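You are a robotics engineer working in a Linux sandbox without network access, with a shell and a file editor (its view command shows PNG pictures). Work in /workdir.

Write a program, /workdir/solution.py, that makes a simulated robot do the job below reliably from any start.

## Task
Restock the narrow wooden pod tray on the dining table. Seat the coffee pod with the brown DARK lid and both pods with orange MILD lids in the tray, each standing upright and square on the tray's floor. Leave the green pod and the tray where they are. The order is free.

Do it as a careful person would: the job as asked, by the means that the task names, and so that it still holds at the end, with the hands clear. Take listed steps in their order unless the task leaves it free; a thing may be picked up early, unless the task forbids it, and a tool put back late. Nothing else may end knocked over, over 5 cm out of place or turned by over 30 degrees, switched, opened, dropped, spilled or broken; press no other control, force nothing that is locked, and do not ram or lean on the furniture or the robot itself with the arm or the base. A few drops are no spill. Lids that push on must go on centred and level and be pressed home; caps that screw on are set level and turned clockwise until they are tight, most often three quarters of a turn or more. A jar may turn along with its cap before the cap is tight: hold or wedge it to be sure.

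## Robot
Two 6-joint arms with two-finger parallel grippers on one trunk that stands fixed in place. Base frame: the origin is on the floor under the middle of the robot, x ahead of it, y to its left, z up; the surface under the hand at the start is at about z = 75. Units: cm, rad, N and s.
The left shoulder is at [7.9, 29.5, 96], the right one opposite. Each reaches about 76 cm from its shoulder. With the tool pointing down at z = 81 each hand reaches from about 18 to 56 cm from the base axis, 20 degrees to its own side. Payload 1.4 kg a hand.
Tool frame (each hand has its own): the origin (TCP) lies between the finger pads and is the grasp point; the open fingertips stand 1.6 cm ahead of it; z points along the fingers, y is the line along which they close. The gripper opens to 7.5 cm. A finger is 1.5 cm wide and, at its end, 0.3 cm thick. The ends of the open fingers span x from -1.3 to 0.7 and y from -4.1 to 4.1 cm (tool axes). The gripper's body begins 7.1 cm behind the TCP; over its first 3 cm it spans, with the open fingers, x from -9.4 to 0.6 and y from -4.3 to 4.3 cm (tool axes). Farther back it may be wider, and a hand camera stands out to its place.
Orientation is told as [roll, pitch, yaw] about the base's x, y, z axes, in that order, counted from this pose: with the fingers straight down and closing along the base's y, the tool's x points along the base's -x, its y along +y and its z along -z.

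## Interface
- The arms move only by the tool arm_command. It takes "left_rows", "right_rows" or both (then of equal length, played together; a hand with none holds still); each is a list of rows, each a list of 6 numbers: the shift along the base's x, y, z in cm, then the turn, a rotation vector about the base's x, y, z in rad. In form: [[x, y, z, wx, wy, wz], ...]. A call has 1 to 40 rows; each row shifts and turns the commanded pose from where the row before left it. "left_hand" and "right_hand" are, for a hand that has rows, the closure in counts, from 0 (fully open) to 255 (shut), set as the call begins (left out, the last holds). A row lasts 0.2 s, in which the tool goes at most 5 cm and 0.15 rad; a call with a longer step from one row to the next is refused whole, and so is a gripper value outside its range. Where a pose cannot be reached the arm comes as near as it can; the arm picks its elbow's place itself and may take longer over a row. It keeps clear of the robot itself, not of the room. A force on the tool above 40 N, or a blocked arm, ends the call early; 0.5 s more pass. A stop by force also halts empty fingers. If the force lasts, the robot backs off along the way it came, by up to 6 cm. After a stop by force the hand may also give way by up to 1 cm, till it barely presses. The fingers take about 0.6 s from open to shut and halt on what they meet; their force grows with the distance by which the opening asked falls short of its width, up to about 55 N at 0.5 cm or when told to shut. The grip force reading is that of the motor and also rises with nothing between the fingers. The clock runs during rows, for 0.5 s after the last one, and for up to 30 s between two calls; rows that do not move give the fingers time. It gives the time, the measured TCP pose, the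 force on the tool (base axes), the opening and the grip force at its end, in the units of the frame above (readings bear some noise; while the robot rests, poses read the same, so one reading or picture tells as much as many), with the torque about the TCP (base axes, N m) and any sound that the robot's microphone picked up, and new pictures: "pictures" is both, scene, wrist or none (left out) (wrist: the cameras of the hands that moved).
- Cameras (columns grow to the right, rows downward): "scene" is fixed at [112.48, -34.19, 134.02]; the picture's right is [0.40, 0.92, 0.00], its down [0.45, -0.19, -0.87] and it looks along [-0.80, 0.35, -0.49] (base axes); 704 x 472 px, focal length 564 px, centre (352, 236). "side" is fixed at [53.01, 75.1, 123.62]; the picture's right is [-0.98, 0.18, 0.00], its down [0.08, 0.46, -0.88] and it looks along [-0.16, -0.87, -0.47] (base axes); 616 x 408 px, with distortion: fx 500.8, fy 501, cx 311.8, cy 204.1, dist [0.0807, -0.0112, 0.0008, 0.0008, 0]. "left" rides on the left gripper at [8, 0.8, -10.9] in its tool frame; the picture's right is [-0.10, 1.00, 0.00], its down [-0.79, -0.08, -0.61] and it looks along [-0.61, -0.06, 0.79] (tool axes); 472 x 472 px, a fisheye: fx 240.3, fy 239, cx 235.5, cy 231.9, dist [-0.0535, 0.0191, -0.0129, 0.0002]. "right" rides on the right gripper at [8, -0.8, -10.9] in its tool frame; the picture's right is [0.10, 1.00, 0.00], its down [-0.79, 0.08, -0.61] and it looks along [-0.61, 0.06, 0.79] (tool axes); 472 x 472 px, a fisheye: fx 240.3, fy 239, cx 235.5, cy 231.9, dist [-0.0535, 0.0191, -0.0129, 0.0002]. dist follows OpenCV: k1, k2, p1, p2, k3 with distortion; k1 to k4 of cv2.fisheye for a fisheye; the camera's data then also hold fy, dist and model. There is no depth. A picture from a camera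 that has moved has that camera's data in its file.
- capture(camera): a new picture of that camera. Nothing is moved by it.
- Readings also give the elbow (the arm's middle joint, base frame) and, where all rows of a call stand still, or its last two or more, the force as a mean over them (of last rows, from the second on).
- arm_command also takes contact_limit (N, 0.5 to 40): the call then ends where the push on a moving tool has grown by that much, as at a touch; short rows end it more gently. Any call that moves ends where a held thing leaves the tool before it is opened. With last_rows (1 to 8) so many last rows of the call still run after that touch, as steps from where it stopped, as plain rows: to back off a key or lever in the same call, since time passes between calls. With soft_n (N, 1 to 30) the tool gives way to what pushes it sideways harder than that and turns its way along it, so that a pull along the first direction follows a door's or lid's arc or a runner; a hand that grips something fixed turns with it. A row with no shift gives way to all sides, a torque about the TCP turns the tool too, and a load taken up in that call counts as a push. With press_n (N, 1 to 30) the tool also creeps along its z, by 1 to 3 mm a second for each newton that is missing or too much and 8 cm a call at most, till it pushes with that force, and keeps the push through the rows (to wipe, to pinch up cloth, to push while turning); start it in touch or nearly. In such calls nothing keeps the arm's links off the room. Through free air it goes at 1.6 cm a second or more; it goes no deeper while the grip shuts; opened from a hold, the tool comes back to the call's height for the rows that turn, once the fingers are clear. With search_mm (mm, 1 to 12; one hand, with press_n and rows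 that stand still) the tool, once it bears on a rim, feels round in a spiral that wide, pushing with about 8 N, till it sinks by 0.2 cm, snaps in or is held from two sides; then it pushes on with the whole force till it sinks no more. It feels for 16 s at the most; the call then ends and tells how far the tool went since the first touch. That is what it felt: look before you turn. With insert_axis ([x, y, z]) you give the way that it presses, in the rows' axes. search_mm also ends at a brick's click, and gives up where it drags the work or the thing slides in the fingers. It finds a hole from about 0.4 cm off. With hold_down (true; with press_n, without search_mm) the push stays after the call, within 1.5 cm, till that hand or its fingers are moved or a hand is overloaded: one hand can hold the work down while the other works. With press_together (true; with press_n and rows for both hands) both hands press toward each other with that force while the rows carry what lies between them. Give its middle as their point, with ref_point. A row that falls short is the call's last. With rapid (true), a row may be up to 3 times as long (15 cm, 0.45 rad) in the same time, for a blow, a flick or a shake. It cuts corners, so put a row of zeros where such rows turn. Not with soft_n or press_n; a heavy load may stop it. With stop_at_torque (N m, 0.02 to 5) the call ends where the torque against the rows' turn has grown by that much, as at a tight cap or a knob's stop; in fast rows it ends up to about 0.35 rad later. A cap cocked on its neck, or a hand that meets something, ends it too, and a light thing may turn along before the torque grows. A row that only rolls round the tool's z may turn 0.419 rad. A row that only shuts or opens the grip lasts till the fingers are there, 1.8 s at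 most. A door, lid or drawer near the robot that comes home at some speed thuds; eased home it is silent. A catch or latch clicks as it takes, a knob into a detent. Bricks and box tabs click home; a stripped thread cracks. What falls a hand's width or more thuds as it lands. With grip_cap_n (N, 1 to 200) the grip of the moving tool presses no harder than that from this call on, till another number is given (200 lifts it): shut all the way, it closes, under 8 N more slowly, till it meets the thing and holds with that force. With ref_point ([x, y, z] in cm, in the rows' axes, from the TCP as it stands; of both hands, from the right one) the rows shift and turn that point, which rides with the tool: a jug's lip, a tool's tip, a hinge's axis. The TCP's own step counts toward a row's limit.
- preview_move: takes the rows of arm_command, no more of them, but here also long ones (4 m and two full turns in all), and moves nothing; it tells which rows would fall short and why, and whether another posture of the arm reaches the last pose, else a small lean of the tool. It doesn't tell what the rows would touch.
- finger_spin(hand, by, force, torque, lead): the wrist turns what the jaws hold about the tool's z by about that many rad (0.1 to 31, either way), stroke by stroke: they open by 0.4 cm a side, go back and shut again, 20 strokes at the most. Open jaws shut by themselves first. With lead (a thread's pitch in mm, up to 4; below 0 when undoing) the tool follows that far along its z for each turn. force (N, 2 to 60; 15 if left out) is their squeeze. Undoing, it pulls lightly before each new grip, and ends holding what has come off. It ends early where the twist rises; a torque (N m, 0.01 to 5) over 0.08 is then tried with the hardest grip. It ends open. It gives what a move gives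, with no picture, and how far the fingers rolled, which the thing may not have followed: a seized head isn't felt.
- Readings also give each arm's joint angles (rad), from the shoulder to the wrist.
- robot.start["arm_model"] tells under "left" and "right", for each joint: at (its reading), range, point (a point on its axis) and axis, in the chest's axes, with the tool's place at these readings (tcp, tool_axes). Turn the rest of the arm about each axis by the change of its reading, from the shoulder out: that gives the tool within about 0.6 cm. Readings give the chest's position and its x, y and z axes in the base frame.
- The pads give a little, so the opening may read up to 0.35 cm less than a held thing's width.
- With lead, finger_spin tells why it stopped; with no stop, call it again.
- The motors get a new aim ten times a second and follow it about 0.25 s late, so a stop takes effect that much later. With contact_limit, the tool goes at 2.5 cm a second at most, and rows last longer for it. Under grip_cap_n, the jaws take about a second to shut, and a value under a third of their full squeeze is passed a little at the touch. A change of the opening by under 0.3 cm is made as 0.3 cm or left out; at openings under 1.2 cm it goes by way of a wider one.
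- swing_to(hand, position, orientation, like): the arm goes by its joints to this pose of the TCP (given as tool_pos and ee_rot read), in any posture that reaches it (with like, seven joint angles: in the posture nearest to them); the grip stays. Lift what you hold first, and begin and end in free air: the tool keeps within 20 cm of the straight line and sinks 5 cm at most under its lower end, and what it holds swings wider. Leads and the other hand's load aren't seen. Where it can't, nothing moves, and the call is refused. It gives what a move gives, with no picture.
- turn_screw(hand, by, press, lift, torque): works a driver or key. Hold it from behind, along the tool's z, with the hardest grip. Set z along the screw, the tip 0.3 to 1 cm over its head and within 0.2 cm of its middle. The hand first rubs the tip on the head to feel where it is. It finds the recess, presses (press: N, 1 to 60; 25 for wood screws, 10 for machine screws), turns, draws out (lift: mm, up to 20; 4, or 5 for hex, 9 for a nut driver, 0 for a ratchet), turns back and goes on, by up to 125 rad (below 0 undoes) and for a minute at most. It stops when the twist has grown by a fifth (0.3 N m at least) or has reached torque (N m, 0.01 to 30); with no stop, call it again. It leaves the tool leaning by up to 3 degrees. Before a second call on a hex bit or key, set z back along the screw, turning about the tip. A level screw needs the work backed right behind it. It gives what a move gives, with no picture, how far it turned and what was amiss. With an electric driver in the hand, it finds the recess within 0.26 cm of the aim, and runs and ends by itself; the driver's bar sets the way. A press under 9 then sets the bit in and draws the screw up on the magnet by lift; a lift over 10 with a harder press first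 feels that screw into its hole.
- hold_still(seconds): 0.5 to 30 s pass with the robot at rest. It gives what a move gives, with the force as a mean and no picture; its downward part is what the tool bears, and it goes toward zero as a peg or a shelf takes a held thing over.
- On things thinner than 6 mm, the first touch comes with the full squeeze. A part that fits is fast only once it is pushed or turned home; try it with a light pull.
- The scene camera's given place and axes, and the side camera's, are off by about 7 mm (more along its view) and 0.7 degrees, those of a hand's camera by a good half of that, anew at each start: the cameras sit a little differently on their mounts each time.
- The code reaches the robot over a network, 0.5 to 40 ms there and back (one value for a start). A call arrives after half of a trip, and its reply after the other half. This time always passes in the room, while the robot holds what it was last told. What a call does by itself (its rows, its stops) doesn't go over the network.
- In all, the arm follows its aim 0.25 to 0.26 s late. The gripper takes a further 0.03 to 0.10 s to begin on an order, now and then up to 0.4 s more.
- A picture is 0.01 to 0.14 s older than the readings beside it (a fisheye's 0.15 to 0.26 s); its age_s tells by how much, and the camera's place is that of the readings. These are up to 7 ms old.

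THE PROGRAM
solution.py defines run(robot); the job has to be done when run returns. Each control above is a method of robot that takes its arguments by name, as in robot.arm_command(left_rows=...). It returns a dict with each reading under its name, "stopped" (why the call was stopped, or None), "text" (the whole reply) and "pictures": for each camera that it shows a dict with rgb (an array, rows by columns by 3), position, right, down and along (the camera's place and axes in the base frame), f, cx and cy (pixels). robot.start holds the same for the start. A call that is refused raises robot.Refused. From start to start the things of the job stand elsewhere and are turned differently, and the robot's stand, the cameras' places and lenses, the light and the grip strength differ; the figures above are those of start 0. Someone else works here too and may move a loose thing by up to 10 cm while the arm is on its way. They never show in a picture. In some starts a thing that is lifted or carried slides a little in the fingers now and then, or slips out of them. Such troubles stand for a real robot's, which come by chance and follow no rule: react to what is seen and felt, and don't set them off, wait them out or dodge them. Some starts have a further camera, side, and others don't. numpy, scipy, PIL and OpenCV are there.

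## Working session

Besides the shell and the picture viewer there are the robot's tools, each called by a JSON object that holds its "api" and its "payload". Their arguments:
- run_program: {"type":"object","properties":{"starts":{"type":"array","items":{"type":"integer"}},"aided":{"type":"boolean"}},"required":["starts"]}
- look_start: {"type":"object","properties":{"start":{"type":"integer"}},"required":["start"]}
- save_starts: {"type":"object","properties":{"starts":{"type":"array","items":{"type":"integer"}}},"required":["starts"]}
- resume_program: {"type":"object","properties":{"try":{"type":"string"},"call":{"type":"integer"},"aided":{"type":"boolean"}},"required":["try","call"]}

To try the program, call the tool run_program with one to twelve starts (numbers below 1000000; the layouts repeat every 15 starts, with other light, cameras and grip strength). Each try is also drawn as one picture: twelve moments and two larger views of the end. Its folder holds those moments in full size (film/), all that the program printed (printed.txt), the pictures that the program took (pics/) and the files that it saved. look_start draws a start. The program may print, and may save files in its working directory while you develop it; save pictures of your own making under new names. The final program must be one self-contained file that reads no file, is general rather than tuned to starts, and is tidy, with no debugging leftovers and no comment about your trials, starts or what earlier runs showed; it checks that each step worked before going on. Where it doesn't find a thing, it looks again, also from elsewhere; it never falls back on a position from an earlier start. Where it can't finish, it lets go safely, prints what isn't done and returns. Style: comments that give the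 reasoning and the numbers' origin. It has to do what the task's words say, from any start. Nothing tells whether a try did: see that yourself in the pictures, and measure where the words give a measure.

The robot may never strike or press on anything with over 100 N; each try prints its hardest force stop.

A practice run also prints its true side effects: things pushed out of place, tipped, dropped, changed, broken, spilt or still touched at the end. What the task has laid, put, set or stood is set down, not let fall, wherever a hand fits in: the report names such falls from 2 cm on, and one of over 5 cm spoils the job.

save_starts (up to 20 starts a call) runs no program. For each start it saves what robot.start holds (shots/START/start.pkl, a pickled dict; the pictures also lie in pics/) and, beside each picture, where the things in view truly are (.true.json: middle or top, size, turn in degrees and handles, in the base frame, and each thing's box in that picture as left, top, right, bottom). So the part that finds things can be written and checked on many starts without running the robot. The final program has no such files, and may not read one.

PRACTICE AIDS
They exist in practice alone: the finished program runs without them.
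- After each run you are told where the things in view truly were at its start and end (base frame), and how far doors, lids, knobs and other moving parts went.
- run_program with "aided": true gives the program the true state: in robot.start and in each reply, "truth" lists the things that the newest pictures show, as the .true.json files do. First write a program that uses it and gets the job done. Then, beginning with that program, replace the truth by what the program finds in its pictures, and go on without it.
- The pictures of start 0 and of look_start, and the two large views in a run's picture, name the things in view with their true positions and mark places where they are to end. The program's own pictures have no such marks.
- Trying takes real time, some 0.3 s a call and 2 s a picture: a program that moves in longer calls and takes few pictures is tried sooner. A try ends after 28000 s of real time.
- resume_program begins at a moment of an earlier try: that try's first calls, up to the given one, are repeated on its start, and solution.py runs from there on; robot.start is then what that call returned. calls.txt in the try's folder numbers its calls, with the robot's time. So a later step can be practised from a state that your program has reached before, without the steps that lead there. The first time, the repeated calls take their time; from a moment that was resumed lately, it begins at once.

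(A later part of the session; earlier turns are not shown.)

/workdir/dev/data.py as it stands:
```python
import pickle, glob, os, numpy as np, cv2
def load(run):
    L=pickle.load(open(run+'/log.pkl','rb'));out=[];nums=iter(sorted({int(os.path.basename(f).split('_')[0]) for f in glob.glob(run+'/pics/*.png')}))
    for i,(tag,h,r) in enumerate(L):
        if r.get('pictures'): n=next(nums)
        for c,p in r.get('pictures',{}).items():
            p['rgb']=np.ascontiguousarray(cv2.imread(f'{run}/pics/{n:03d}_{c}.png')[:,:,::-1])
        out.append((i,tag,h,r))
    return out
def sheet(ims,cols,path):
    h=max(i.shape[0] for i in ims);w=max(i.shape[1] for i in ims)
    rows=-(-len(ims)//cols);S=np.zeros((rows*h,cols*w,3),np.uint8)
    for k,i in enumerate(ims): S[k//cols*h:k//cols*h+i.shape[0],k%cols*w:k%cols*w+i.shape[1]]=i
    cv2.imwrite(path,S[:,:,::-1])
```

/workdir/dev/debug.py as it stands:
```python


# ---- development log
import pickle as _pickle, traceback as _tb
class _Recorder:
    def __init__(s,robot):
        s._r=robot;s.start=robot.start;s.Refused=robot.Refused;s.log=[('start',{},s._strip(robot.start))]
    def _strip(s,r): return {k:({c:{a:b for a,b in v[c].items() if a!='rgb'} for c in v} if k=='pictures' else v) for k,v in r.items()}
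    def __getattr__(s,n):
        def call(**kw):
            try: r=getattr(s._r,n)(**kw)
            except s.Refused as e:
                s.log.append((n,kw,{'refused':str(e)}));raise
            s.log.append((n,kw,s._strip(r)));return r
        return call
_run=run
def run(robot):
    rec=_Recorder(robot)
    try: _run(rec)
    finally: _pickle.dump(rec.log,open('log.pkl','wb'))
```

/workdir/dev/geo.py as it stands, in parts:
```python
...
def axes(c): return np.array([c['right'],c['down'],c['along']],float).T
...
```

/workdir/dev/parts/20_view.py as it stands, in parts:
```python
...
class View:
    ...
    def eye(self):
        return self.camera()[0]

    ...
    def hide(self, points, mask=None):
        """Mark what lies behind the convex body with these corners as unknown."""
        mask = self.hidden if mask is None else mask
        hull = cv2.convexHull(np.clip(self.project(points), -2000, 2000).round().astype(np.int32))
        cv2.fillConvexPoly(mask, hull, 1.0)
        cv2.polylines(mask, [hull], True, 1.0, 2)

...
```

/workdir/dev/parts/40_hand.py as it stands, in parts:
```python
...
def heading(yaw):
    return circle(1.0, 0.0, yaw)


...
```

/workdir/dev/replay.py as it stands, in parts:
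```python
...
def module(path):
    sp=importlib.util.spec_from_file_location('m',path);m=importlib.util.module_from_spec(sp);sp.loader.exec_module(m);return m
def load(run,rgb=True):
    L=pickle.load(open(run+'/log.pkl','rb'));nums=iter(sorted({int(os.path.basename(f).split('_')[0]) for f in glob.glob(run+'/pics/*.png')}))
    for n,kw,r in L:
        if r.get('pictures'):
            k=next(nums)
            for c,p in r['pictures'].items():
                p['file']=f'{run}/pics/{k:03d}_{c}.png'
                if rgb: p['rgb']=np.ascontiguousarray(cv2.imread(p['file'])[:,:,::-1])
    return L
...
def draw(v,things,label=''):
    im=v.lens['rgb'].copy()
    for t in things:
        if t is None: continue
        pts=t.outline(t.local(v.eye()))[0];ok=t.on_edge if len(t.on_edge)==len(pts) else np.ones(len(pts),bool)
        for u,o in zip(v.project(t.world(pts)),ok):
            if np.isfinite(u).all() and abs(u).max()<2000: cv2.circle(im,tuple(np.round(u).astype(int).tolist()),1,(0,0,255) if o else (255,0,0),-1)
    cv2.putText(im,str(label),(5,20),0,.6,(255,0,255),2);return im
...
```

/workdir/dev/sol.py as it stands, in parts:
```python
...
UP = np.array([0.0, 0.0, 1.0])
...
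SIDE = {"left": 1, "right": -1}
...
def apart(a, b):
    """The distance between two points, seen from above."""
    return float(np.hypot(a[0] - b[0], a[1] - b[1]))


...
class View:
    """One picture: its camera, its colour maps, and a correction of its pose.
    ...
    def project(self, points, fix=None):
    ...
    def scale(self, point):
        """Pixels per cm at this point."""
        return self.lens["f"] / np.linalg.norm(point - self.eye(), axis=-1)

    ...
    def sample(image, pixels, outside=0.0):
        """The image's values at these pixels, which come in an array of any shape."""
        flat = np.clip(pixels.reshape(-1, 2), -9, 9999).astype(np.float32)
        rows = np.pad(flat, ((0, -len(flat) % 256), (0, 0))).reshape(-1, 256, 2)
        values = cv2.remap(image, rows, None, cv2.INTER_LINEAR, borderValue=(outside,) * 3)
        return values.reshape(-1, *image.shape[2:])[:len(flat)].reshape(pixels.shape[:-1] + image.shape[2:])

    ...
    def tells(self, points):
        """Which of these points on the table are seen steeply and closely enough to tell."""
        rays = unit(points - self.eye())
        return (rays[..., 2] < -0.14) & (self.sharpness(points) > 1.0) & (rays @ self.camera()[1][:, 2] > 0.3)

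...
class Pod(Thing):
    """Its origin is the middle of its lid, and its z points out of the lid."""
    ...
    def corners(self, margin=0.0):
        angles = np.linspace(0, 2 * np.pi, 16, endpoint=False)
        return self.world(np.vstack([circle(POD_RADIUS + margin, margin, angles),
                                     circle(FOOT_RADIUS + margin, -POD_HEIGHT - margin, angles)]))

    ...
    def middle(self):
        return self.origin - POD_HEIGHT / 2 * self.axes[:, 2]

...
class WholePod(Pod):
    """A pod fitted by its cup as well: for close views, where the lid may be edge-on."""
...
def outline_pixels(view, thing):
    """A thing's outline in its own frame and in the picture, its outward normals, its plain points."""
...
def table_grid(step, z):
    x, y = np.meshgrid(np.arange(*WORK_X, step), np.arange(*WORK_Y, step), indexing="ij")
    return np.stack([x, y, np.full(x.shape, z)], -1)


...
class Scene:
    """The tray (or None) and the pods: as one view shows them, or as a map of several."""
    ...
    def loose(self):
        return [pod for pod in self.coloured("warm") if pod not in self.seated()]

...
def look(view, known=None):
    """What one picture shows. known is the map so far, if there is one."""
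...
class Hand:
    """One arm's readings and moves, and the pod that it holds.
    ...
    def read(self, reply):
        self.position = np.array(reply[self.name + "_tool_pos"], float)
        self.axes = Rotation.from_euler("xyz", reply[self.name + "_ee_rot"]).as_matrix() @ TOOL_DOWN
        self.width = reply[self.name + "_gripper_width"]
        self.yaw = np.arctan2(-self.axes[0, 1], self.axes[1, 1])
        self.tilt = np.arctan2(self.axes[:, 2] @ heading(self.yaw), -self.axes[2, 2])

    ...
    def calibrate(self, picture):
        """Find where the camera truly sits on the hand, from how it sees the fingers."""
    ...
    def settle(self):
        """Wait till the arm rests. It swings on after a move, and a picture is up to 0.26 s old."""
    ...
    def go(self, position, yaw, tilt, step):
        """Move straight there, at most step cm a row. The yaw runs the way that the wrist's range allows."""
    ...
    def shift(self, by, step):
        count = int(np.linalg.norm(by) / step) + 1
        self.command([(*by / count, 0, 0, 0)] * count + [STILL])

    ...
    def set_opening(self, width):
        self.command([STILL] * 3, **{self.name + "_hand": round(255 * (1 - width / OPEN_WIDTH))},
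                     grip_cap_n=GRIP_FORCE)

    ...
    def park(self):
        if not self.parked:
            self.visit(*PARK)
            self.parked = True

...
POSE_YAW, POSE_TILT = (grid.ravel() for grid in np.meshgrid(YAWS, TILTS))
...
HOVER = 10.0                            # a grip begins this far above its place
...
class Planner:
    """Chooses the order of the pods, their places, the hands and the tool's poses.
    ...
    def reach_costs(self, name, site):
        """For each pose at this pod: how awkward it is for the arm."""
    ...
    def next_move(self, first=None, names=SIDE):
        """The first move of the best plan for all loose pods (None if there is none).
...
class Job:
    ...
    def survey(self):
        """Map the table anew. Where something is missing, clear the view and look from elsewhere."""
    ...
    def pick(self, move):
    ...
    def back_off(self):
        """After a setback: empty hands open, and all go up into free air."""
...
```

```bash
cd /workdir; cat > dev/x_drop.py <<'E'

def run(robot):
    job=Job(robot)
    for h in job.hands.values(): h.park()
    for height,lean in HEIGHTS:
        job.back_off();job.survey()
        pods=[p for p in job.scene.loose() if p.lean()<.1]
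        if not pods: break
        pod=min(pods,key=lambda p:abs(p.origin[0]-50))
        move=Planner(job.scene).next_move(pod)
        if move is None or not move.seats: break
        try: job.pick(move)
        except Setback as e: print(e);continue
        hand=job.hands[move.name]
        def truth(): return [t for t in robot.capture(camera='scene')['truth']+robot.capture(camera='side')['truth'] if 'coffee' in t['name']]
        t0=min(truth(),key=lambda t:apart(t['centre'],hand.position))
        hand.shift((height+1.0)*UP,2.0);hand.go(hand.position,hand.yaw,hand.tilt+lean,1.0);hand.settle()
        T=truth();t1=min(T,key=lambda t:apart(t['centre'],hand.position))
        r=robot.arm_command(**{hand.name+'_rows':[[0.]*6]*5,hand.name+'_hand':0});hand.read(r);hand.load=None
        robot.hold_still(seconds=3)
        new=[t for t in truth() if all(t['centre']!=o['centre'] for o in T)]
        print('from',round(t1['foot_top_z'][0]-75,1),'tilt',t1['tilt'],[l for l in r['text'].split('\n') if 'heard' in l],[(np.round(np.subtract(t['centre'],t0['centre']),1).tolist(),t['tilt']) for t in new[:1]])
E
(cat dev/sol.py; echo "HEIGHTS=[(3,.05),(3,.15),(5,.05),(5,.15),(8,.05),(8,.15),(11,.05),(11,.15)]"; cat dev/x_drop.py) > solution.py
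```

```text
(no output)
```

{"api": "run_program", "payload": {"starts": [44,30], "aided": true}}

```text
start 44: the program ran to its end; ended at 337 s after 311 calls; force stops 0; side effects: none; picture: runs/010_start44/film.png
truly, at the start (base frame, cm): dark coffee pod middle [46.5, -29.1, 77.3], turned 109.0 degrees; pod tray top [53.1, 1.0, 75.5], turned 22.0 degrees; mild coffee pod middle [40.3, 17.6, 77.3], turned -53.0 degrees; mild coffee pod middle [57.2, 20.1, 77.3], turned -22.0 degrees; pod tray middle [53.1, 1.0, 76.0], turned 22.0 degrees; decaf coffee pod middle [57.4, -18.0, 77.3], turned 90.0 degrees
truly, at the end (base frame, cm): dark coffee pod middle [50.4, -28.7, 77.0], turned 96.0 degrees; pod tray top [53.1, 1.0, 75.5], turned 22.0 degrees; mild coffee pod middle [43.9, 15.8, 77.0], turned -101.0 degrees; mild coffee pod middle [61.6, 19.3, 77.0], turned -68.0 degrees; decaf coffee pod middle [57.4, -18.0, 77.3], turned 90.0 degrees
from 2.9 tilt 2 [] [([3.9, 0.3, -0.3], 82)]
from 2.2 tilt 7 [] [([4.4, -0.7, -0.3], 82)]
from 5.5 tilt 2 [] [([2.9, -1.4, 0.0], 0)]
from 5.1 tilt 7 [] [([0.7, -0.4, -0.3], 82)]

start 30: the program ran to its end; ended at 375 s after 345 calls; force stops 0; side effects: none; picture: runs/010_start30/film.png
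truly, at the start (base frame, cm): dark coffee pod middle [39.2, -18.3, 77.3], turned -20.0 degrees; pod tray top [44.9, 2.5, 75.5], turned -26.0 degrees; mild coffee pod middle [41.5, 21.5, 77.3], turned -37.0 degrees; mild coffee pod middle [62.9, 27.3, 77.3], turned 20.0 degrees; pod tray middle [44.9, 2.5, 76.0], turned -26.0 degrees; decaf coffee pod middle [60.0, -11.8, 77.3], turned 90.0 degrees
truly, at the end (base frame, cm): dark coffee pod middle [49.9, -14.1, 77.0], turned -60.0 degrees; pod tray top [44.9, 2.5, 75.5], turned -26.0 degrees; mild coffee pod middle [45.5, 19.3, 77.0], turned -83.0 degrees; mild coffee pod middle [71.4, 27.1, 77.3], turned 159.0 degrees; decaf coffee pod middle [60.0, -11.8, 77.3], turned 90.0 degrees; pod tray middle [44.9, 2.5, 76.0], turned -26.0 degrees
from 3.3 tilt 2 [] [([4.0, -2.1, -0.3], 82)]
from 3.2 tilt 7 [] [([5.3, 2.1, 0.0], 0)]
from 5.1 tilt 1 [] [([2.5, 1.1, 0.0], 0)]
from 5.0 tilt 8 [] [([2.8, 1.1, -0.3], 82)]
from 7.7 tilt 1 [] [([8.5, 0.0, 0.0], 180)]
```

```bash
cd /workdir; ls runs/010_start30/pics | tail -12; ls runs/010_start30/pics | wc -l; cat > /tmp/a.py <<'E'
import cv2,glob,numpy as np,sys
sys.path.insert(0,'/workdir/dev')
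from data import sheet
ims=[]
for run in ('010_start30','010_start44'):
    for c in ('scene','left','right'):
        f=sorted(glob.glob(f'runs/{run}/pics/*_{c}.png'))[-1];print(f)
        ims.append(cv2.imread(f))
rows=[np.hstack([cv2.resize(i,(i.shape[1]*472//i.shape[0],472)) for i in ims[k:k+3]]) for k in (0,3)]
w=max(r.shape[1] for r in rows)
cv2.imwrite('dev/m0.png',np.vstack([np.pad(r,((0,0),(0,w-r.shape[1]),(0,0))) for r in rows]))
E
python3 /tmp/a.py
```

```text
356_scene.json
356_scene.png
357_side.json
357_side.png
359_left.json
359_left.png
362_scene.json
362_scene.png
363_side.json
363_side.png
365_right.json
365_right.png
344
runs/010_start30/pics/362_scene.png
runs/010_start30/pics/359_left.png
runs/010_start30/pics/365_right.png
runs/010_start44/pics/326_scene.png
runs/010_start44/pics/323_left.png
runs/010_start44/pics/329_right.png
```

View /workdir/dev/m0.png

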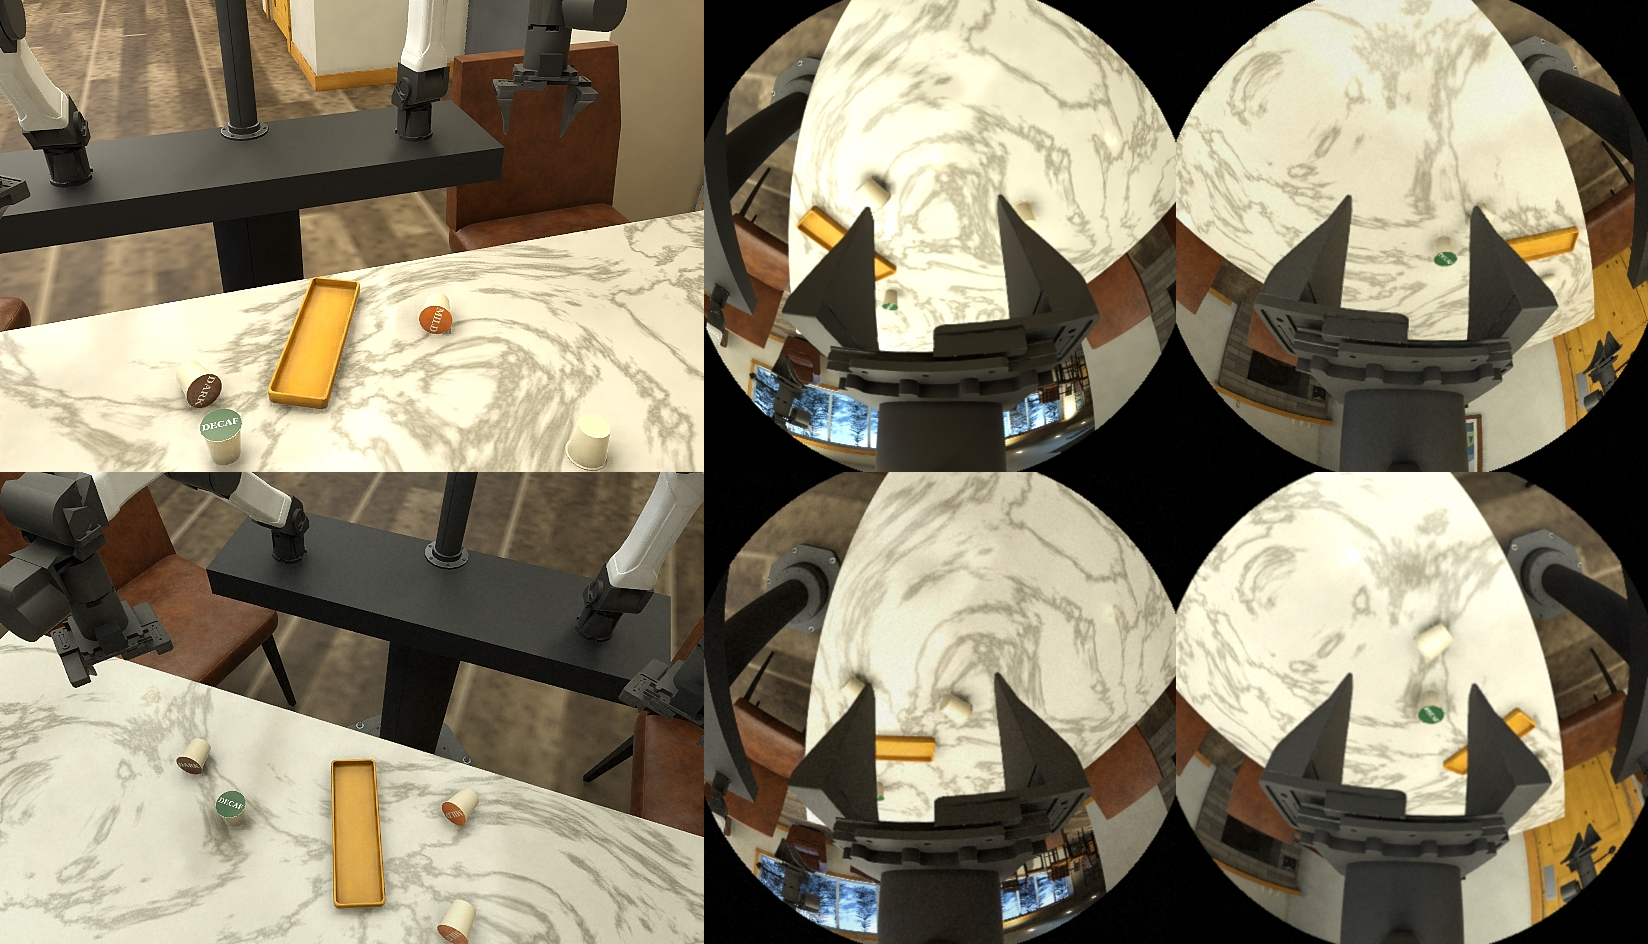

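```bash
cd /workdir; cat runs/010_start30/pics/359_left.json | head -c 900; echo; cat > dev/fallen.py <<'E'
import sys,glob,json,os,time;sys.path.insert(0,'/workdir/dev')
import numpy as np,cv2
from replay import module,draw,sheet
from scipy.spatial.transform import Rotation
M=module('/workdir/dev/sol.py')
def pic(f):
    p=json.load(open(f[:-4]+'.json'));p['rgb']=np.ascontiguousarray(cv2.imread(f)[:,:,::-1]);return p
class R: pass
def hands(run):
    """hands from the first pictures (tool down) of a run"""
    H={}
    for n,s in (('left',1),('right',-1)):
        h=M.Hand.__new__(M.Hand);h.name=n;h.fix=None;h.load=None;h.width=7.5
        h.camera_origin=np.array([8,.8*s,-10.9]);a=np.array([[-.1*s,1,0],[-.79,-.08*s,-.61],[-.61,-.06*s,.79]]).T;u,_,v=np.linalg.svd(a);h.camera_axes=u@v
        h.nom=(h.camera_origin,h.camera_axes);p=pic(sorted(glob.glob(f'{run}/pics/*_{n}.png'))[0]);pose(h,p);h.calibrate(p);H[n]=h
    return H
def pose(h,p):
    h.axes=np.array([p[k] for k in('right','down','along')]).T@h.nom[1].T;h.position=np.array(p['position'])-h.axes@h.nom[0]
def view(f,H):
    p=pic(f);c=f[:-4].split('_')[-1]
    if c in H: pose(H[c],p);return M.View(p,H[c])
    return M.View(p)
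E
cat > /tmp/a.py <<'E'
import sys;sys.path.insert(0,'/workdir/dev')
from fallen import *
ims=[]
for run,pts,fs in (('runs/010_start30',[(49.9,-14.1),(45.5,19.3),(71.4,27.1)],None),('runs/010_start44',[(50.4,-28.7),(43.9,15.8),(61.6,19.3)],None)):
    H=hands(run);F=sorted(glob.glob(run+'/pics/*.png'))[-14:];print([os.path.basename(f) for f in F])
    for f in F:
        if 'scene' in f and f!=[g for g in F if 'scene' in g][-1] or 'side' in f and f!=[g for g in F if 'side' in g][-1]: continue
        v=view(f,H);M.look(v)
        for x,y in pts:
            c=np.array([x,y,77.]);u=v.project(c);r=v.scale(c)*7
            if not(v.tells(c) and 0<u[0]<v.hidden.shape[1] and 0<u[1]<v.hidden.shape[0]) or v.sample(v.hidden,u[None])[0]>.5: continue
            A=np.array([[80/r,0,80-u[0]*80/r],[0,80/r,80-u[1]*80/r]]);im=cv2.warpAffine(v.lens['rgb'],A,(160,160));cv2.putText(im,os.path.basename(f)[:-4]+f' {v.scale(c):.0f}',(2,12),0,.4,(255,0,255),1);ims.append(im)
while len(ims)%9: ims.append(ims[0]*0)
cv2.imwrite('dev/m0.png',np.vstack([np.hstack(ims[k:k+9]) for k in range(0,len(ims),9)])[:,:,::-1])
E
OMP_NUM_THREADS=1 python3 /tmp/a.py
```

```text
{"position": [42.39, 43.84, 108.22], "right": [0.8356, 0.5493, 0.0113], "down": [0.3828, -0.5968, 0.7052], "along": [0.394, -0.5849, -0.7089], "f": 240.3, "cx": 235.5, "cy": 231.9, "fy": 239.0, "dist": [-0.0535, 0.0191, -0.0129, 0.0002], "model": "fisheye", "age_s": 0.215}
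['339_side.png', '341_right.png', '344_scene.png', '345_side.png', '347_left.png', '350_scene.png', '351_side.png', '353_right.png', '356_scene.png', '357_side.png', '359_left.png', '362_scene.png', '363_side.png', '365_right.png']
['303_side.png', '305_right.png', '308_scene.png', '309_side.png', '311_left.png', '314_scene.png', '315_side.png', '317_right.png', '320_scene.png', '321_side.png', '323_left.png', '326_scene.png', '327_side.png', '329_right.png']
```

View /workdir/dev/m0.png

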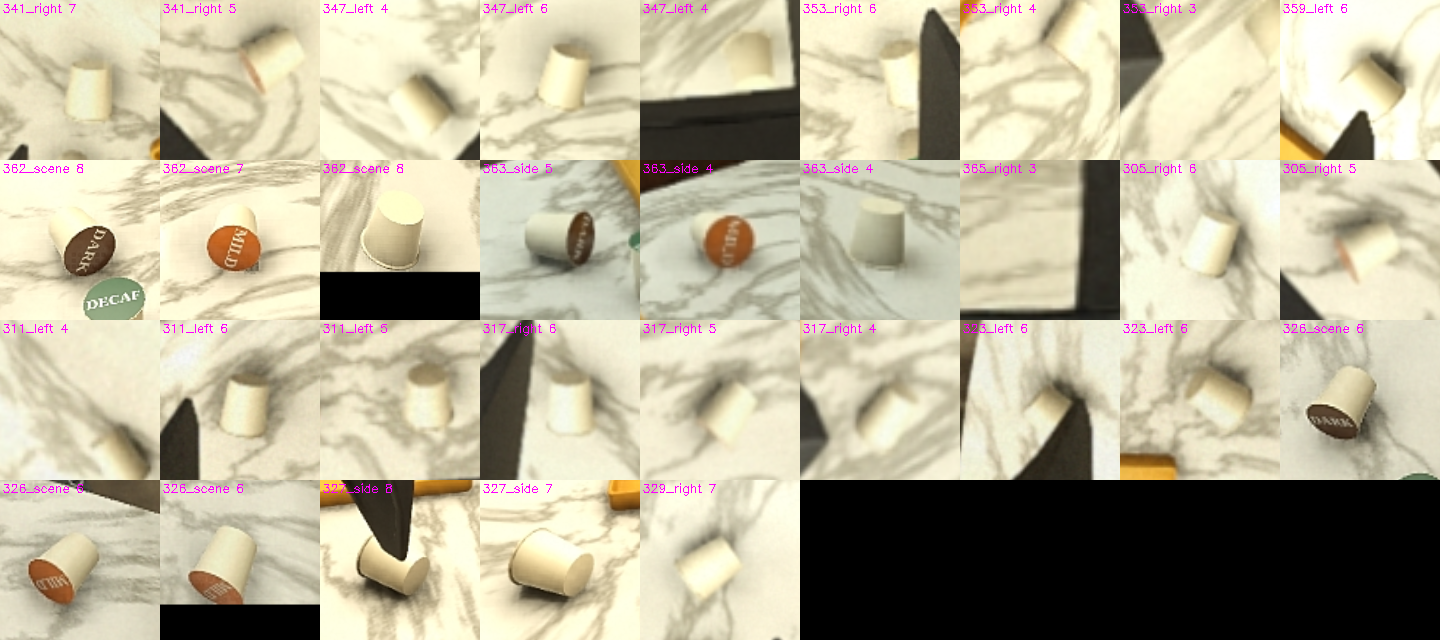

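```bash
cd /workdir; cat > dev/f1.py <<'E'
from fallen import *
from fallen import M
UP,circle,unit,turn,ramp=M.UP,M.circle,M.unit,M.turn,M.ramp
LYING=np.radians(82.5)
POSES=[(turn(LYING*M.heading(a)),2.0) for a in np.radians(np.arange(0,360,15))]+[(turn([np.pi,0,0]),2.3)]
def grad(view):
    c=view.colour;light=np.log(c.mean(-1)+.1);tint=(c[...,0]-c[...,2])/(c[...,0]+.1)
    g=[np.stack([cv2.Sobel(x,cv2.CV_32F,1,0),cv2.Sobel(x,cv2.CV_32F,0,1)],-1)/8 for x in(light,tint)]
    xx=sum(a[...,0]**2 for a in g);yy=sum(a[...,1]**2 for a in g);xy=sum(a[...,0]*a[...,1] for a in g)
    e=xx+yy;s=1/(e+K**2)
    return np.dstack([(xx-yy)*s,2*xy*s,e*s]).astype(np.float32)
K=.012
def aligned(view,G,px,n):
    g=view.sample(G,px);return g[...,0]*(n[...,0]**2-n[...,1]**2)+g[...,1]*2*n[...,0]*n[...,1]
def search(view,N=25):
    G=grad(view)*(1-cv2.dilate(view.hidden,np.ones((5,5))))[...,None]
    spots=M.table_grid(.7,77.1).reshape(-1,3);px=view.project(spots);sc=view.scale(spots)
    ok=view.tells(spots)&(sc>4)&(view.sample(cv2.blur(view.hidden,(9,9)),px,1.)<.1)&(view.sample(view.maps['wood'],px)<.5)
    spots,px,sc=spots[ok],px[ok],sc[ok]
    if not len(spots): return []
    n=circle(1,0,np.linspace(0,2*np.pi,24,endpoint=False))[:,:2]
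    ring=np.max([aligned(view,G,px[:,None]+r*sc[:,None,None]*n,n) for r in np.arange(1.8,3.1,.2)],0).mean(1)
    s=ring
    out=[]
    sh=np.stack(np.meshgrid(*[np.arange(-1.2,1.3,.2)]*2),-1).reshape(-1,2)
    for rank in range(N):
        k=s.argmax();c=spots[k];best=(-9,)
        for A,h in POSES:
            pod=M.WholePod(np.r_[c[:2],75+h]+2.3*A[:,2],'warm',A,(10,10,.1,0,0,.3))
            pts,p,nn,plain=M.outline_pixels(view,pod)
            P=p+sh[:,None]*sc[k]
            w=np.linalg.norm(np.gradient(p,axis=0),axis=1).clip(0,.5*sc[k]);w/=w.sum()
            v=aligned(view,G,P,nn)@w-WI*np.maximum(aligned(view,G,P-nn*(.25*sc[k]+1.5),nn),0)@w
            j=v.argmax()
            if v[j]>best[0]: best=(v[j],pod,sh[j]*sc[k])
        pod=best[1];J=np.stack([view.project(c+d)-view.project(c) for d in np.eye(3)[:2]],1);pod.origin[:2]+=np.linalg.solve(J,best[2])
        out.append((best[0],rank,s[k],pod));s=np.where(np.linalg.norm(spots-c,axis=1)<2.,-9,s)
    return sorted(out,key=lambda o:-o[0])
WI=.3
if __name__=='__main__':
  ims=[]
  for run,pts in (('runs/010_start30',[(49.9,-14.1),(45.5,19.3),(71.4,27.1)]),('runs/010_start44',[(50.4,-28.7),(43.9,15.8),(61.6,19.3)])):
    H=hands(run);F=sorted(glob.glob(run+'/pics/*.png'))[-14:]
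    for f in F:
        if 'scene' in f and f!=[g for g in F if 'scene' in g][-1] or 'side' in f and f!=[g for g in F if 'side' in g][-1]: continue
        v=view(f,H);s=M.look(v)
        for p in s.pods: v.hide(p.corners(.2))
        t=time.time();o=search(v)
        print(os.path.basename(f),f'{time.time()-t:.1f}s',*[f"{'T%d'%np.argmin(d) if min(d)<3.5 else 'x'}:{a:.2f}/{r}" for a,r,_,p in o[:8] for d in [[M.apart(p.middle(),q) for q in pts]]])
        ims.append(cv2.resize(draw(v,[x[3] for x in o[:3]],f[-13:-4]),(560,472)))
  sheet(ims[:12],4,'/workdir/dev/m0.png')
E
cd dev; cd ..; PYTHONPATH=dev OMP_NUM_THREADS=1 python3 dev/f1.py
```

```text
Traceback (most recent call last):
  File "/workdir/dev/f1.py", line 1, in <module>
    from fallen import *
  File "/workdir/dev/fallen.py", line 2, in <module>
    import numpy as np,cv2
ModuleNotFoundError: No module named 'cv2'
```

```bash
cd /workdir; OMP_NUM_THREADS=1 python3 dev/f1.py
```

```text
341_right.png 0.6s T0:0.51/1 x:0.47/2 x:0.43/9 x:0.43/21 T1:0.41/10 x:0.39/5 x:0.39/17 x:0.37/6
347_left.png 0.6s x:0.56/23 x:0.51/6 T1:0.50/1 x:0.49/11 x:0.47/13 x:0.45/3 T0:0.44/10 x:0.43/0
353_right.png 0.6s x:0.49/18 x:0.48/0 x:0.46/15 x:0.45/3 x:0.45/7 x:0.45/23 x:0.44/8 x:0.44/9
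359_left.png 0.6s T1:0.57/0 x:0.46/6 x:0.42/16 x:0.41/24 x:0.40/7 x:0.39/1 x:0.34/4 x:0.34/14
362_scene.png 0.6s T1:0.67/19 T0:0.49/1 T1:0.46/0 x:0.44/4 T2:0.41/2 x:0.40/13 x:0.39/15 x:0.38/16
363_side.png 0.7s T1:0.72/17 T2:0.71/2 T1:0.71/0 T1:0.67/9 T1:0.65/1 T1:0.65/10 T0:0.49/5 T0:0.47/24
365_right.png 0.6s x:0.45/12 x:0.44/1 x:0.44/5 x:0.43/11 x:0.43/4 x:0.40/2 x:0.39/24 x:0.38/15
305_right.png 0.6s x:0.47/9 T1:0.43/5 x:0.42/15 x:0.41/20 x:0.40/8 x:0.39/7 T0:0.39/1 x:0.39/3
311_left.png 0.6s x:0.55/4 x:0.53/24 T1:0.51/0 x:0.51/5 x:0.51/17 T2:0.48/1 x:0.46/7 x:0.45/16
317_right.png 0.6s x:0.54/11 x:0.54/14 x:0.48/18 x:0.48/3 x:0.47/9 x:0.46/17 x:0.46/8 x:0.45/0
323_left.png 0.6s T2:0.61/0 T2:0.52/15 x:0.44/10 x:0.42/3 x:0.41/16 x:0.40/20 x:0.39/24 T2:0.39/6
326_scene.png 0.6s T0:0.64/3 T2:0.60/0 T1:0.59/6 x:0.37/5 T0:0.35/23 x:0.35/9 x:0.34/1 x:0.33/18
327_side.png 0.7s T2:0.55/1 x:0.44/13 T1:0.43/23 x:0.42/20 x:0.42/6 T2:0.40/24 x:0.39/15 x:0.39/12
329_right.png 0.7s T0:0.65/0 x:0.52/9 x:0.46/1 x:0.43/12 x:0.38/16 x:0.38/21 x:0.37/3 x:0.37/4
```

```bash
cd /workdir; cat > dev/x_drop2.py <<'E'

def run(robot):
    rng=np.random.default_rng(int(abs(robot.start['left_tool_pos'][0])*1000))
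    job=Job(robot)
    for h in job.hands.values(): h.park()
    job.survey();todo=list(job.scene.loose());start=job.scene
    for pod in todo:
        try:
            job.scene=Scene(start.tray,list(start.pods))
            move=Planner(job.scene).next_move(pod)
            job.pick(move);hand=job.hands[move.name]
            hand.shift(rng.uniform(4.5,6.5)*UP,2.0);hand.go(hand.position,hand.yaw+rng.uniform(-.8,.8),hand.tilt+rng.uniform(-.3,.3),1.0);hand.settle()
            hand.load=None;hand.set_opening(7.5)
        except Setback as e: print(e)
        job.back_off()
    for h in job.hands.values(): h.park()
    T={}
    for c in ('scene','side'):
        if c in robot.start['pictures']:
            for t in robot.capture(camera=c)['truth']:
                if 'coffee' in t['name'] and t['tilt']>20: T[tuple(t['centre'])]=t['tilt']
    print(T)
    for c in T:
        for off in (0,5,10):
            a=rng.uniform(0,6.28);site=Pod([c[0]+off*np.cos(a),c[1]+off*np.sin(a),79.6],'warm')
            costs={n:Planner(job.scene).reach_costs(n,site) for n in SIDE};n=min(costs,key=lambda n:costs[n].min());k=costs[n].argmin()
            if not np.isfinite(costs[n][k]): continue
            for m,h in job.hands.items():
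                if m!=n: h.park()
            h=job.hands[n];h.go(site.origin+HOVER*UP,POSE_YAW[k],POSE_TILT[k],4.);h.view()
    for h in job.hands.values(): h.park()
E
(cat dev/sol.py dev/x_drop2.py dev/debug.py) > solution.py
```

```text
(no output)
```

{"api": "run_program", "payload": {"starts": [45,47,49,51,52,54], "aided": true}}

```text
start 45: the program ran to its end; ended at 127 s after 99 calls; force stops 0; side effects: none; picture: runs/011_start45/film.png
truly, at the start (base frame, cm): dark coffee pod middle [39.2, -18.3, 77.3], turned -20.0 degrees; pod tray top [44.9, 2.5, 75.5], turned -26.0 degrees; mild coffee pod middle [41.5, 21.5, 77.3], turned -37.0 degrees; mild coffee pod middle [62.9, 27.3, 77.3], turned 20.0 degrees; pod tray middle [44.9, 2.5, 76.0], turned -26.0 degrees; decaf coffee pod middle [60.0, -11.8, 77.3], turned 90.0 degrees
truly, at the end (base frame, cm): dark coffee pod middle [50.6, -16.1, 77.0], turned -69.0 degrees; pod tray top [44.9, 2.5, 75.5], turned -26.0 degrees; mild coffee pod middle [37.9, 21.0, 77.3], turned -2.0 degrees; mild coffee pod middle [60.4, 26.9, 77.0], turned 23.0 degrees; decaf coffee pod middle [60.0, -11.8, 77.3], turned 90.0 degrees; pod tray middle [44.9, 2.5, 76.0], turned -26.0 degrees
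{(50.6, -16.1, 77.0): 82, (60.4, 26.9, 77.0): 82}

start 47: the program ran to its end; ended at 121 s after 95 calls; force stops 0; side effects: none; picture: runs/011_start47/film.png
truly, at the start (base frame, cm): dark coffee pod middle [46.1, -19.3, 77.3], turned -151.0 degrees; pod tray top [49.7, -5.0, 75.5], turned -171.0 degrees; mild coffee pod middle [44.8, 8.6, 77.3], turned -21.0 degrees; mild coffee pod middle [61.1, 8.1, 77.3], turned -127.0 degrees; pod tray middle [49.7, -5.0, 76.0], turned -171.0 degrees
truly, at the end (base frame, cm): dark coffee pod middle [48.5, -20.6, 77.3], turned -122.0 degrees; pod tray top [49.7, -5.0, 75.5], turned -171.0 degrees; mild coffee pod middle [39.8, 10.7, 77.0], turned 21.0 degrees; mild coffee pod middle [63.6, 3.2, 77.0], turned -144.0 degrees; decaf coffee pod middle [60.0, -23.6, 77.3], turned 90.0 degrees; pod tray middle [49.7, -5.0, 76.0], turned -171.0 degrees
{(39.8, 10.7, 77.0): 82, (63.6, 3.2, 77.0): 82}

start 49: the program ran to its end; ended at 130 s after 99 calls; force stops 0; side effects: none; picture: runs/011_start49/film.png
truly, at the start (base frame, cm): dark coffee pod middle [42.5, -18.0, 77.3], turned 16.0 degrees; pod tray top [40.3, -0.2, 75.5], turned -47.0 degrees; mild coffee pod middle [41.0, 21.7, 77.3], turned -178.0 degrees; mild coffee pod middle [61.6, 15.4, 77.3], turned -149.0 degrees; pod tray middle [40.3, -0.2, 76.0], turned -47.0 degrees; decaf coffee pod middle [55.0, -21.8, 77.3], turned 90.0 degrees
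truly, at the end (base frame, cm): dark coffee pod middle [38.5, -21.4, 77.0], turned 40.0 degrees; pod tray top [40.3, -0.2, 75.5], turned -47.0 degrees; mild coffee pod middle [35.3, 27.1, 77.3], turned 155.0 degrees; mild coffee pod middle [63.6, 14.6, 77.0], turned -117.0 degrees; decaf coffee pod middle [55.0, -21.8, 77.3], turned 90.0 degrees; pod tray middle [40.3, -0.2, 76.0], turned -47.0 degrees
{(38.5, -21.4, 77.0): 82, (63.6, 14.6, 77.0): 82}

start 51: the program ran to its end; ended at 129 s after 105 calls; force stops 0; side effects: pod on the floor; picture: runs/011_start51/film.png
truly, at the start (base frame, cm): dark coffee pod middle [25.7, -14.9, 77.3], turned -43.0 degrees; pod tray top [54.4, 5.9, 75.5], turned -96.0 degrees; mild coffee pod middle [36.1, 16.0, 77.3], turned -82.0 degrees; mild coffee pod middle [49.8, 34.8, 77.3], turned -49.0 degrees; decaf coffee pod middle [50.0, -11.5, 77.3], turned 90.0 degrees; pod tray middle [54.4, 5.9, 76.0], turned -96.0 degrees
truly, at the end (base frame, cm): pod tray top [54.4, 5.9, 75.5], turned -96.0 degrees; mild coffee pod middle [33.6, 12.7, 77.3], turned -92.0 degrees; mild coffee pod middle [50.5, 32.4, 77.0], turned 12.0 degrees; decaf coffee pod middle [50.0, -11.5, 77.3], turned 90.0 degrees; pod tray middle [54.4, 5.9, 76.0], turned -96.0 degrees
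{(50.1, 51.3, 2.0): 82, (50.5, 32.4, 77.0): 82}

start 52: the program ran to its end; ended at 94 s after 71 calls; force stops 0; side effects: none; picture: runs/011_start52/film.png
truly, at the start (base frame, cm): dark coffee pod middle [42.8, -3.8, 77.3], turned -132.0 degrees; pod tray top [58.7, 15.0, 75.5], turned 94.0 degrees; mild coffee pod middle [33.4, 34.1, 77.3], turned -93.0 degrees; mild coffee pod middle [48.9, 17.9, 77.3], turned 47.0 degrees; pod tray middle [58.7, 15.0, 76.0], turned 94.0 degrees; decaf coffee pod middle [55.0, -7.6, 77.3], turned 90.0 degrees
truly, at the end (base frame, cm): dark coffee pod middle [49.0, -8.0, 77.0], turned -125.0 degrees; pod tray top [58.7, 15.0, 75.5], turned 94.0 degrees; mild coffee pod middle [26.8, 34.6, 77.3], turned -130.0 degrees; mild coffee pod middle [46.1, 11.2, 77.3], turned 58.0 degrees; pod tray middle [58.7, 15.0, 76.0], turned 94.0 degrees; decaf coffee pod middle [55.0, -7.6, 77.3], turned 90.0 degrees
the pod has moved
{(49.0, -8.0, 77.0): 82}

start 54: the program ran to its end; ended at 119 s after 87 calls; force stops 0; side effects: none; picture: runs/011_start54/film.png
truly, at the start (base frame, cm): dark coffee pod middle [41.2, -26.7, 77.3], turned -87.0 degrees; pod tray top [59.6, -3.5, 75.5], turned 76.0 degrees; mild coffee pod middle [35.5, -4.2, 77.3], turned -168.0 degrees; mild coffee pod middle [47.5, 14.8, 77.3], turned -179.0 degrees; decaf coffee pod middle [55.0, -29.9, 77.3], turned 90.0 degrees; pod tray middle [59.6, -3.5, 76.0], turned 76.0 degrees
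truly, at the end (base frame, cm): dark coffee pod middle [36.6, -33.0, 77.3], turned -43.0 degrees; pod tray top [59.6, -3.5, 75.5], turned 76.0 degrees; mild coffee pod middle [44.0, -2.0, 77.3], turned 56.0 degrees; mild coffee pod middle [47.6, 14.4, 77.3], turned 144.0 degrees; decaf coffee pod middle [55.0, -29.9, 77.3], turned 90.0 degrees
{(44.0, -2.0, 77.3): 180}
```

```bash
cd /workdir; cat > dev/f2.py <<'E'
from fallen import *
from fallen import M
import f1,pickle
from replay import load
def cases():
    for run in sorted(glob.glob('/workdir/runs/011_*')):
        L=load(run,False);H=hands(run)
        last=max(i for i,(n,k,r) in enumerate(L) if k.get('camera')=='scene')
        T={tuple(t['centre']):t['tilt'] for n,k,r in L[last:] for t in r.get('truth',[]) if 'coffee' in t['name'] and t['tilt']>20 and t['centre'][2]>70}
        for n,k,r in L[last+1:]:
            if k.get('camera') in H: yield run,view(r['pictures'][k['camera']]['file'],H),T,os.path.basename(r['pictures'][k['camera']]['file'])
if __name__=='__main__':
  ims=[]
  for run,v,T,f in cases():
        s=M.look(v)
        for p in s.pods: v.hide(p.corners(.2))
        pts=list(T);t=time.time();o=f1.search(v)
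        print(run[-2:],f[:5],[round(float(v.scale(np.array(p)))) for p in pts],*[f"{'T%d'%np.argmin(d) if min(d)<3.5 else 'x'}:{a:.2f}/{r}/{v.scale(p.origin):.0f}" for a,r,_,p in o[:5] for d in [[M.apart(p.middle(),q) for q in pts]]])
        ims.append(draw(v,[x[3] for x in o[:1]],run[-2:]+' '+f[:-4])[:330])
  cv2.imwrite('/workdir/dev/m0.png',np.vstack([np.hstack(ims[k:k+4]) for k in range(0,16,4)])[:,:,::-1])
E
OMP_NUM_THREADS=1 python3 dev/f2.py
```

```text
45 099_r [10, 4] T0:0.52/1/9 x:0.51/0/5 x:0.49/4/5 x:0.44/15/4 x:0.36/2/5
45 103_r [10, 5] T0:0.54/0/9 x:0.49/5/5 x:0.48/4/5 x:0.47/1/5 x:0.46/8/5
45 106_r [12, 5] x:0.47/2/5 x:0.45/3/5 x:0.44/8/5 x:0.42/1/7 x:0.40/0/6
45 111_l [5, 11] T1:0.66/0/11 x:0.39/24/5 x:0.37/9/5 x:0.35/8/4 T1:0.34/1/11
45 115_l [5, 10] T1:0.67/0/10 x:0.47/14/4 T1:0.44/10/9 x:0.40/16/4 x:0.40/5/4
45 118_l [5, 9] T1:0.67/1/9 T1:0.46/0/8 T1:0.40/21/9 T1:0.40/4/8 T1:0.38/7/9
47 096_l [10, 6] T0:0.73/4/10 T1:0.64/0/6 x:0.60/7/5 x:0.60/2/5 T1:0.53/11/6
47 100_l [10, 6] T1:0.71/0/5 T0:0.64/7/10 x:0.58/8/5 T1:0.58/3/5 x:0.55/1/5
47 103_l [11, 7] T0:0.45/1/11 x:0.39/6/4 x:0.37/0/9 x:0.36/15/5 x:0.34/12/5
47 107_l [13, 12] T1:0.57/0/11 T1:0.50/23/11 x:0.35/24/7 x:0.33/3/6 x:0.32/18/5
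47 110_l [13, 10] T1:0.56/23/9 T1:0.48/0/9 x:0.33/18/12 x:0.32/13/7 x:0.32/4/6
49 099_r [10, 4] T0:0.69/0/10 x:0.50/6/4 x:0.49/1/4 x:0.47/3/4 x:0.38/13/8
49 103_r [9, 4] T0:0.66/0/10 x:0.46/2/4 x:0.45/4/4 x:0.41/9/4 x:0.39/10/5
49 106_r [10, 4] T0:0.59/1/11 T1:0.53/0/4 T1:0.52/3/4 T1:0.51/5/4 x:0.41/13/9
49 111_l [5, 12] T1:0.54/0/11 x:0.45/9/5 x:0.44/6/5 x:0.35/12/5 x:0.32/3/10
49 114_l [6, 13] T1:0.53/0/12 x:0.38/5/7 x:0.38/4/6 x:0.37/11/8 x:0.33/8/8
49 118_l [6, 18] x:0.34/6/8 x:0.33/3/10 x:0.32/18/8 x:0.32/9/7 x:0.32/2/8
51 105_l [8] T0:0.55/16/8 T0:0.51/0/8 x:0.42/5/4 x:0.42/15/4 T0:0.37/23/8
51 109_l [9] T0:0.54/0/9 T0:0.51/22/9 x:0.40/2/4 x:0.37/14/8 x:0.35/24/5
51 113_l [9] T0:0.49/0/9 x:0.46/3/4 x:0.40/1/7 x:0.39/7/10 x:0.38/23/4
51 116_l [10] T0:0.55/0/10 x:0.48/9/6 x:0.36/12/7 x:0.32/2/7 x:0.32/1/7
51 120_l [10] T0:0.50/0/9 x:0.43/19/4 x:0.37/17/4 x:0.36/24/6 x:0.34/3/7
51 123_l [10] T0:0.49/0/10 x:0.41/1/5 x:0.38/2/4 x:0.38/8/4 x:0.34/6/7
52 074_r [10] x:0.55/17/5 x:0.54/1/5 x:0.53/5/5 x:0.50/4/5 T0:0.49/2/10
52 078_r [11] x:0.55/18/6 x:0.54/2/6 T0:0.51/3/12 x:0.50/0/6 x:0.49/5/6
52 084_l [10] T0:0.54/0/9 x:0.41/17/9 x:0.41/3/6 x:0.38/19/7 T0:0.38/11/9
54 095_r [10] T0:0.68/0/9 x:0.43/1/5 x:0.39/2/7 x:0.38/10/7 x:0.35/15/5
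54 099_r [10] T0:0.70/1/9 T0:0.60/24/9 x:0.51/0/5 x:0.51/9/5 x:0.45/11/5
54 104_l [8] x:0.67/2/5 x:0.65/6/5 x:0.61/1/5 x:0.55/3/5 x:0.52/7/5
```

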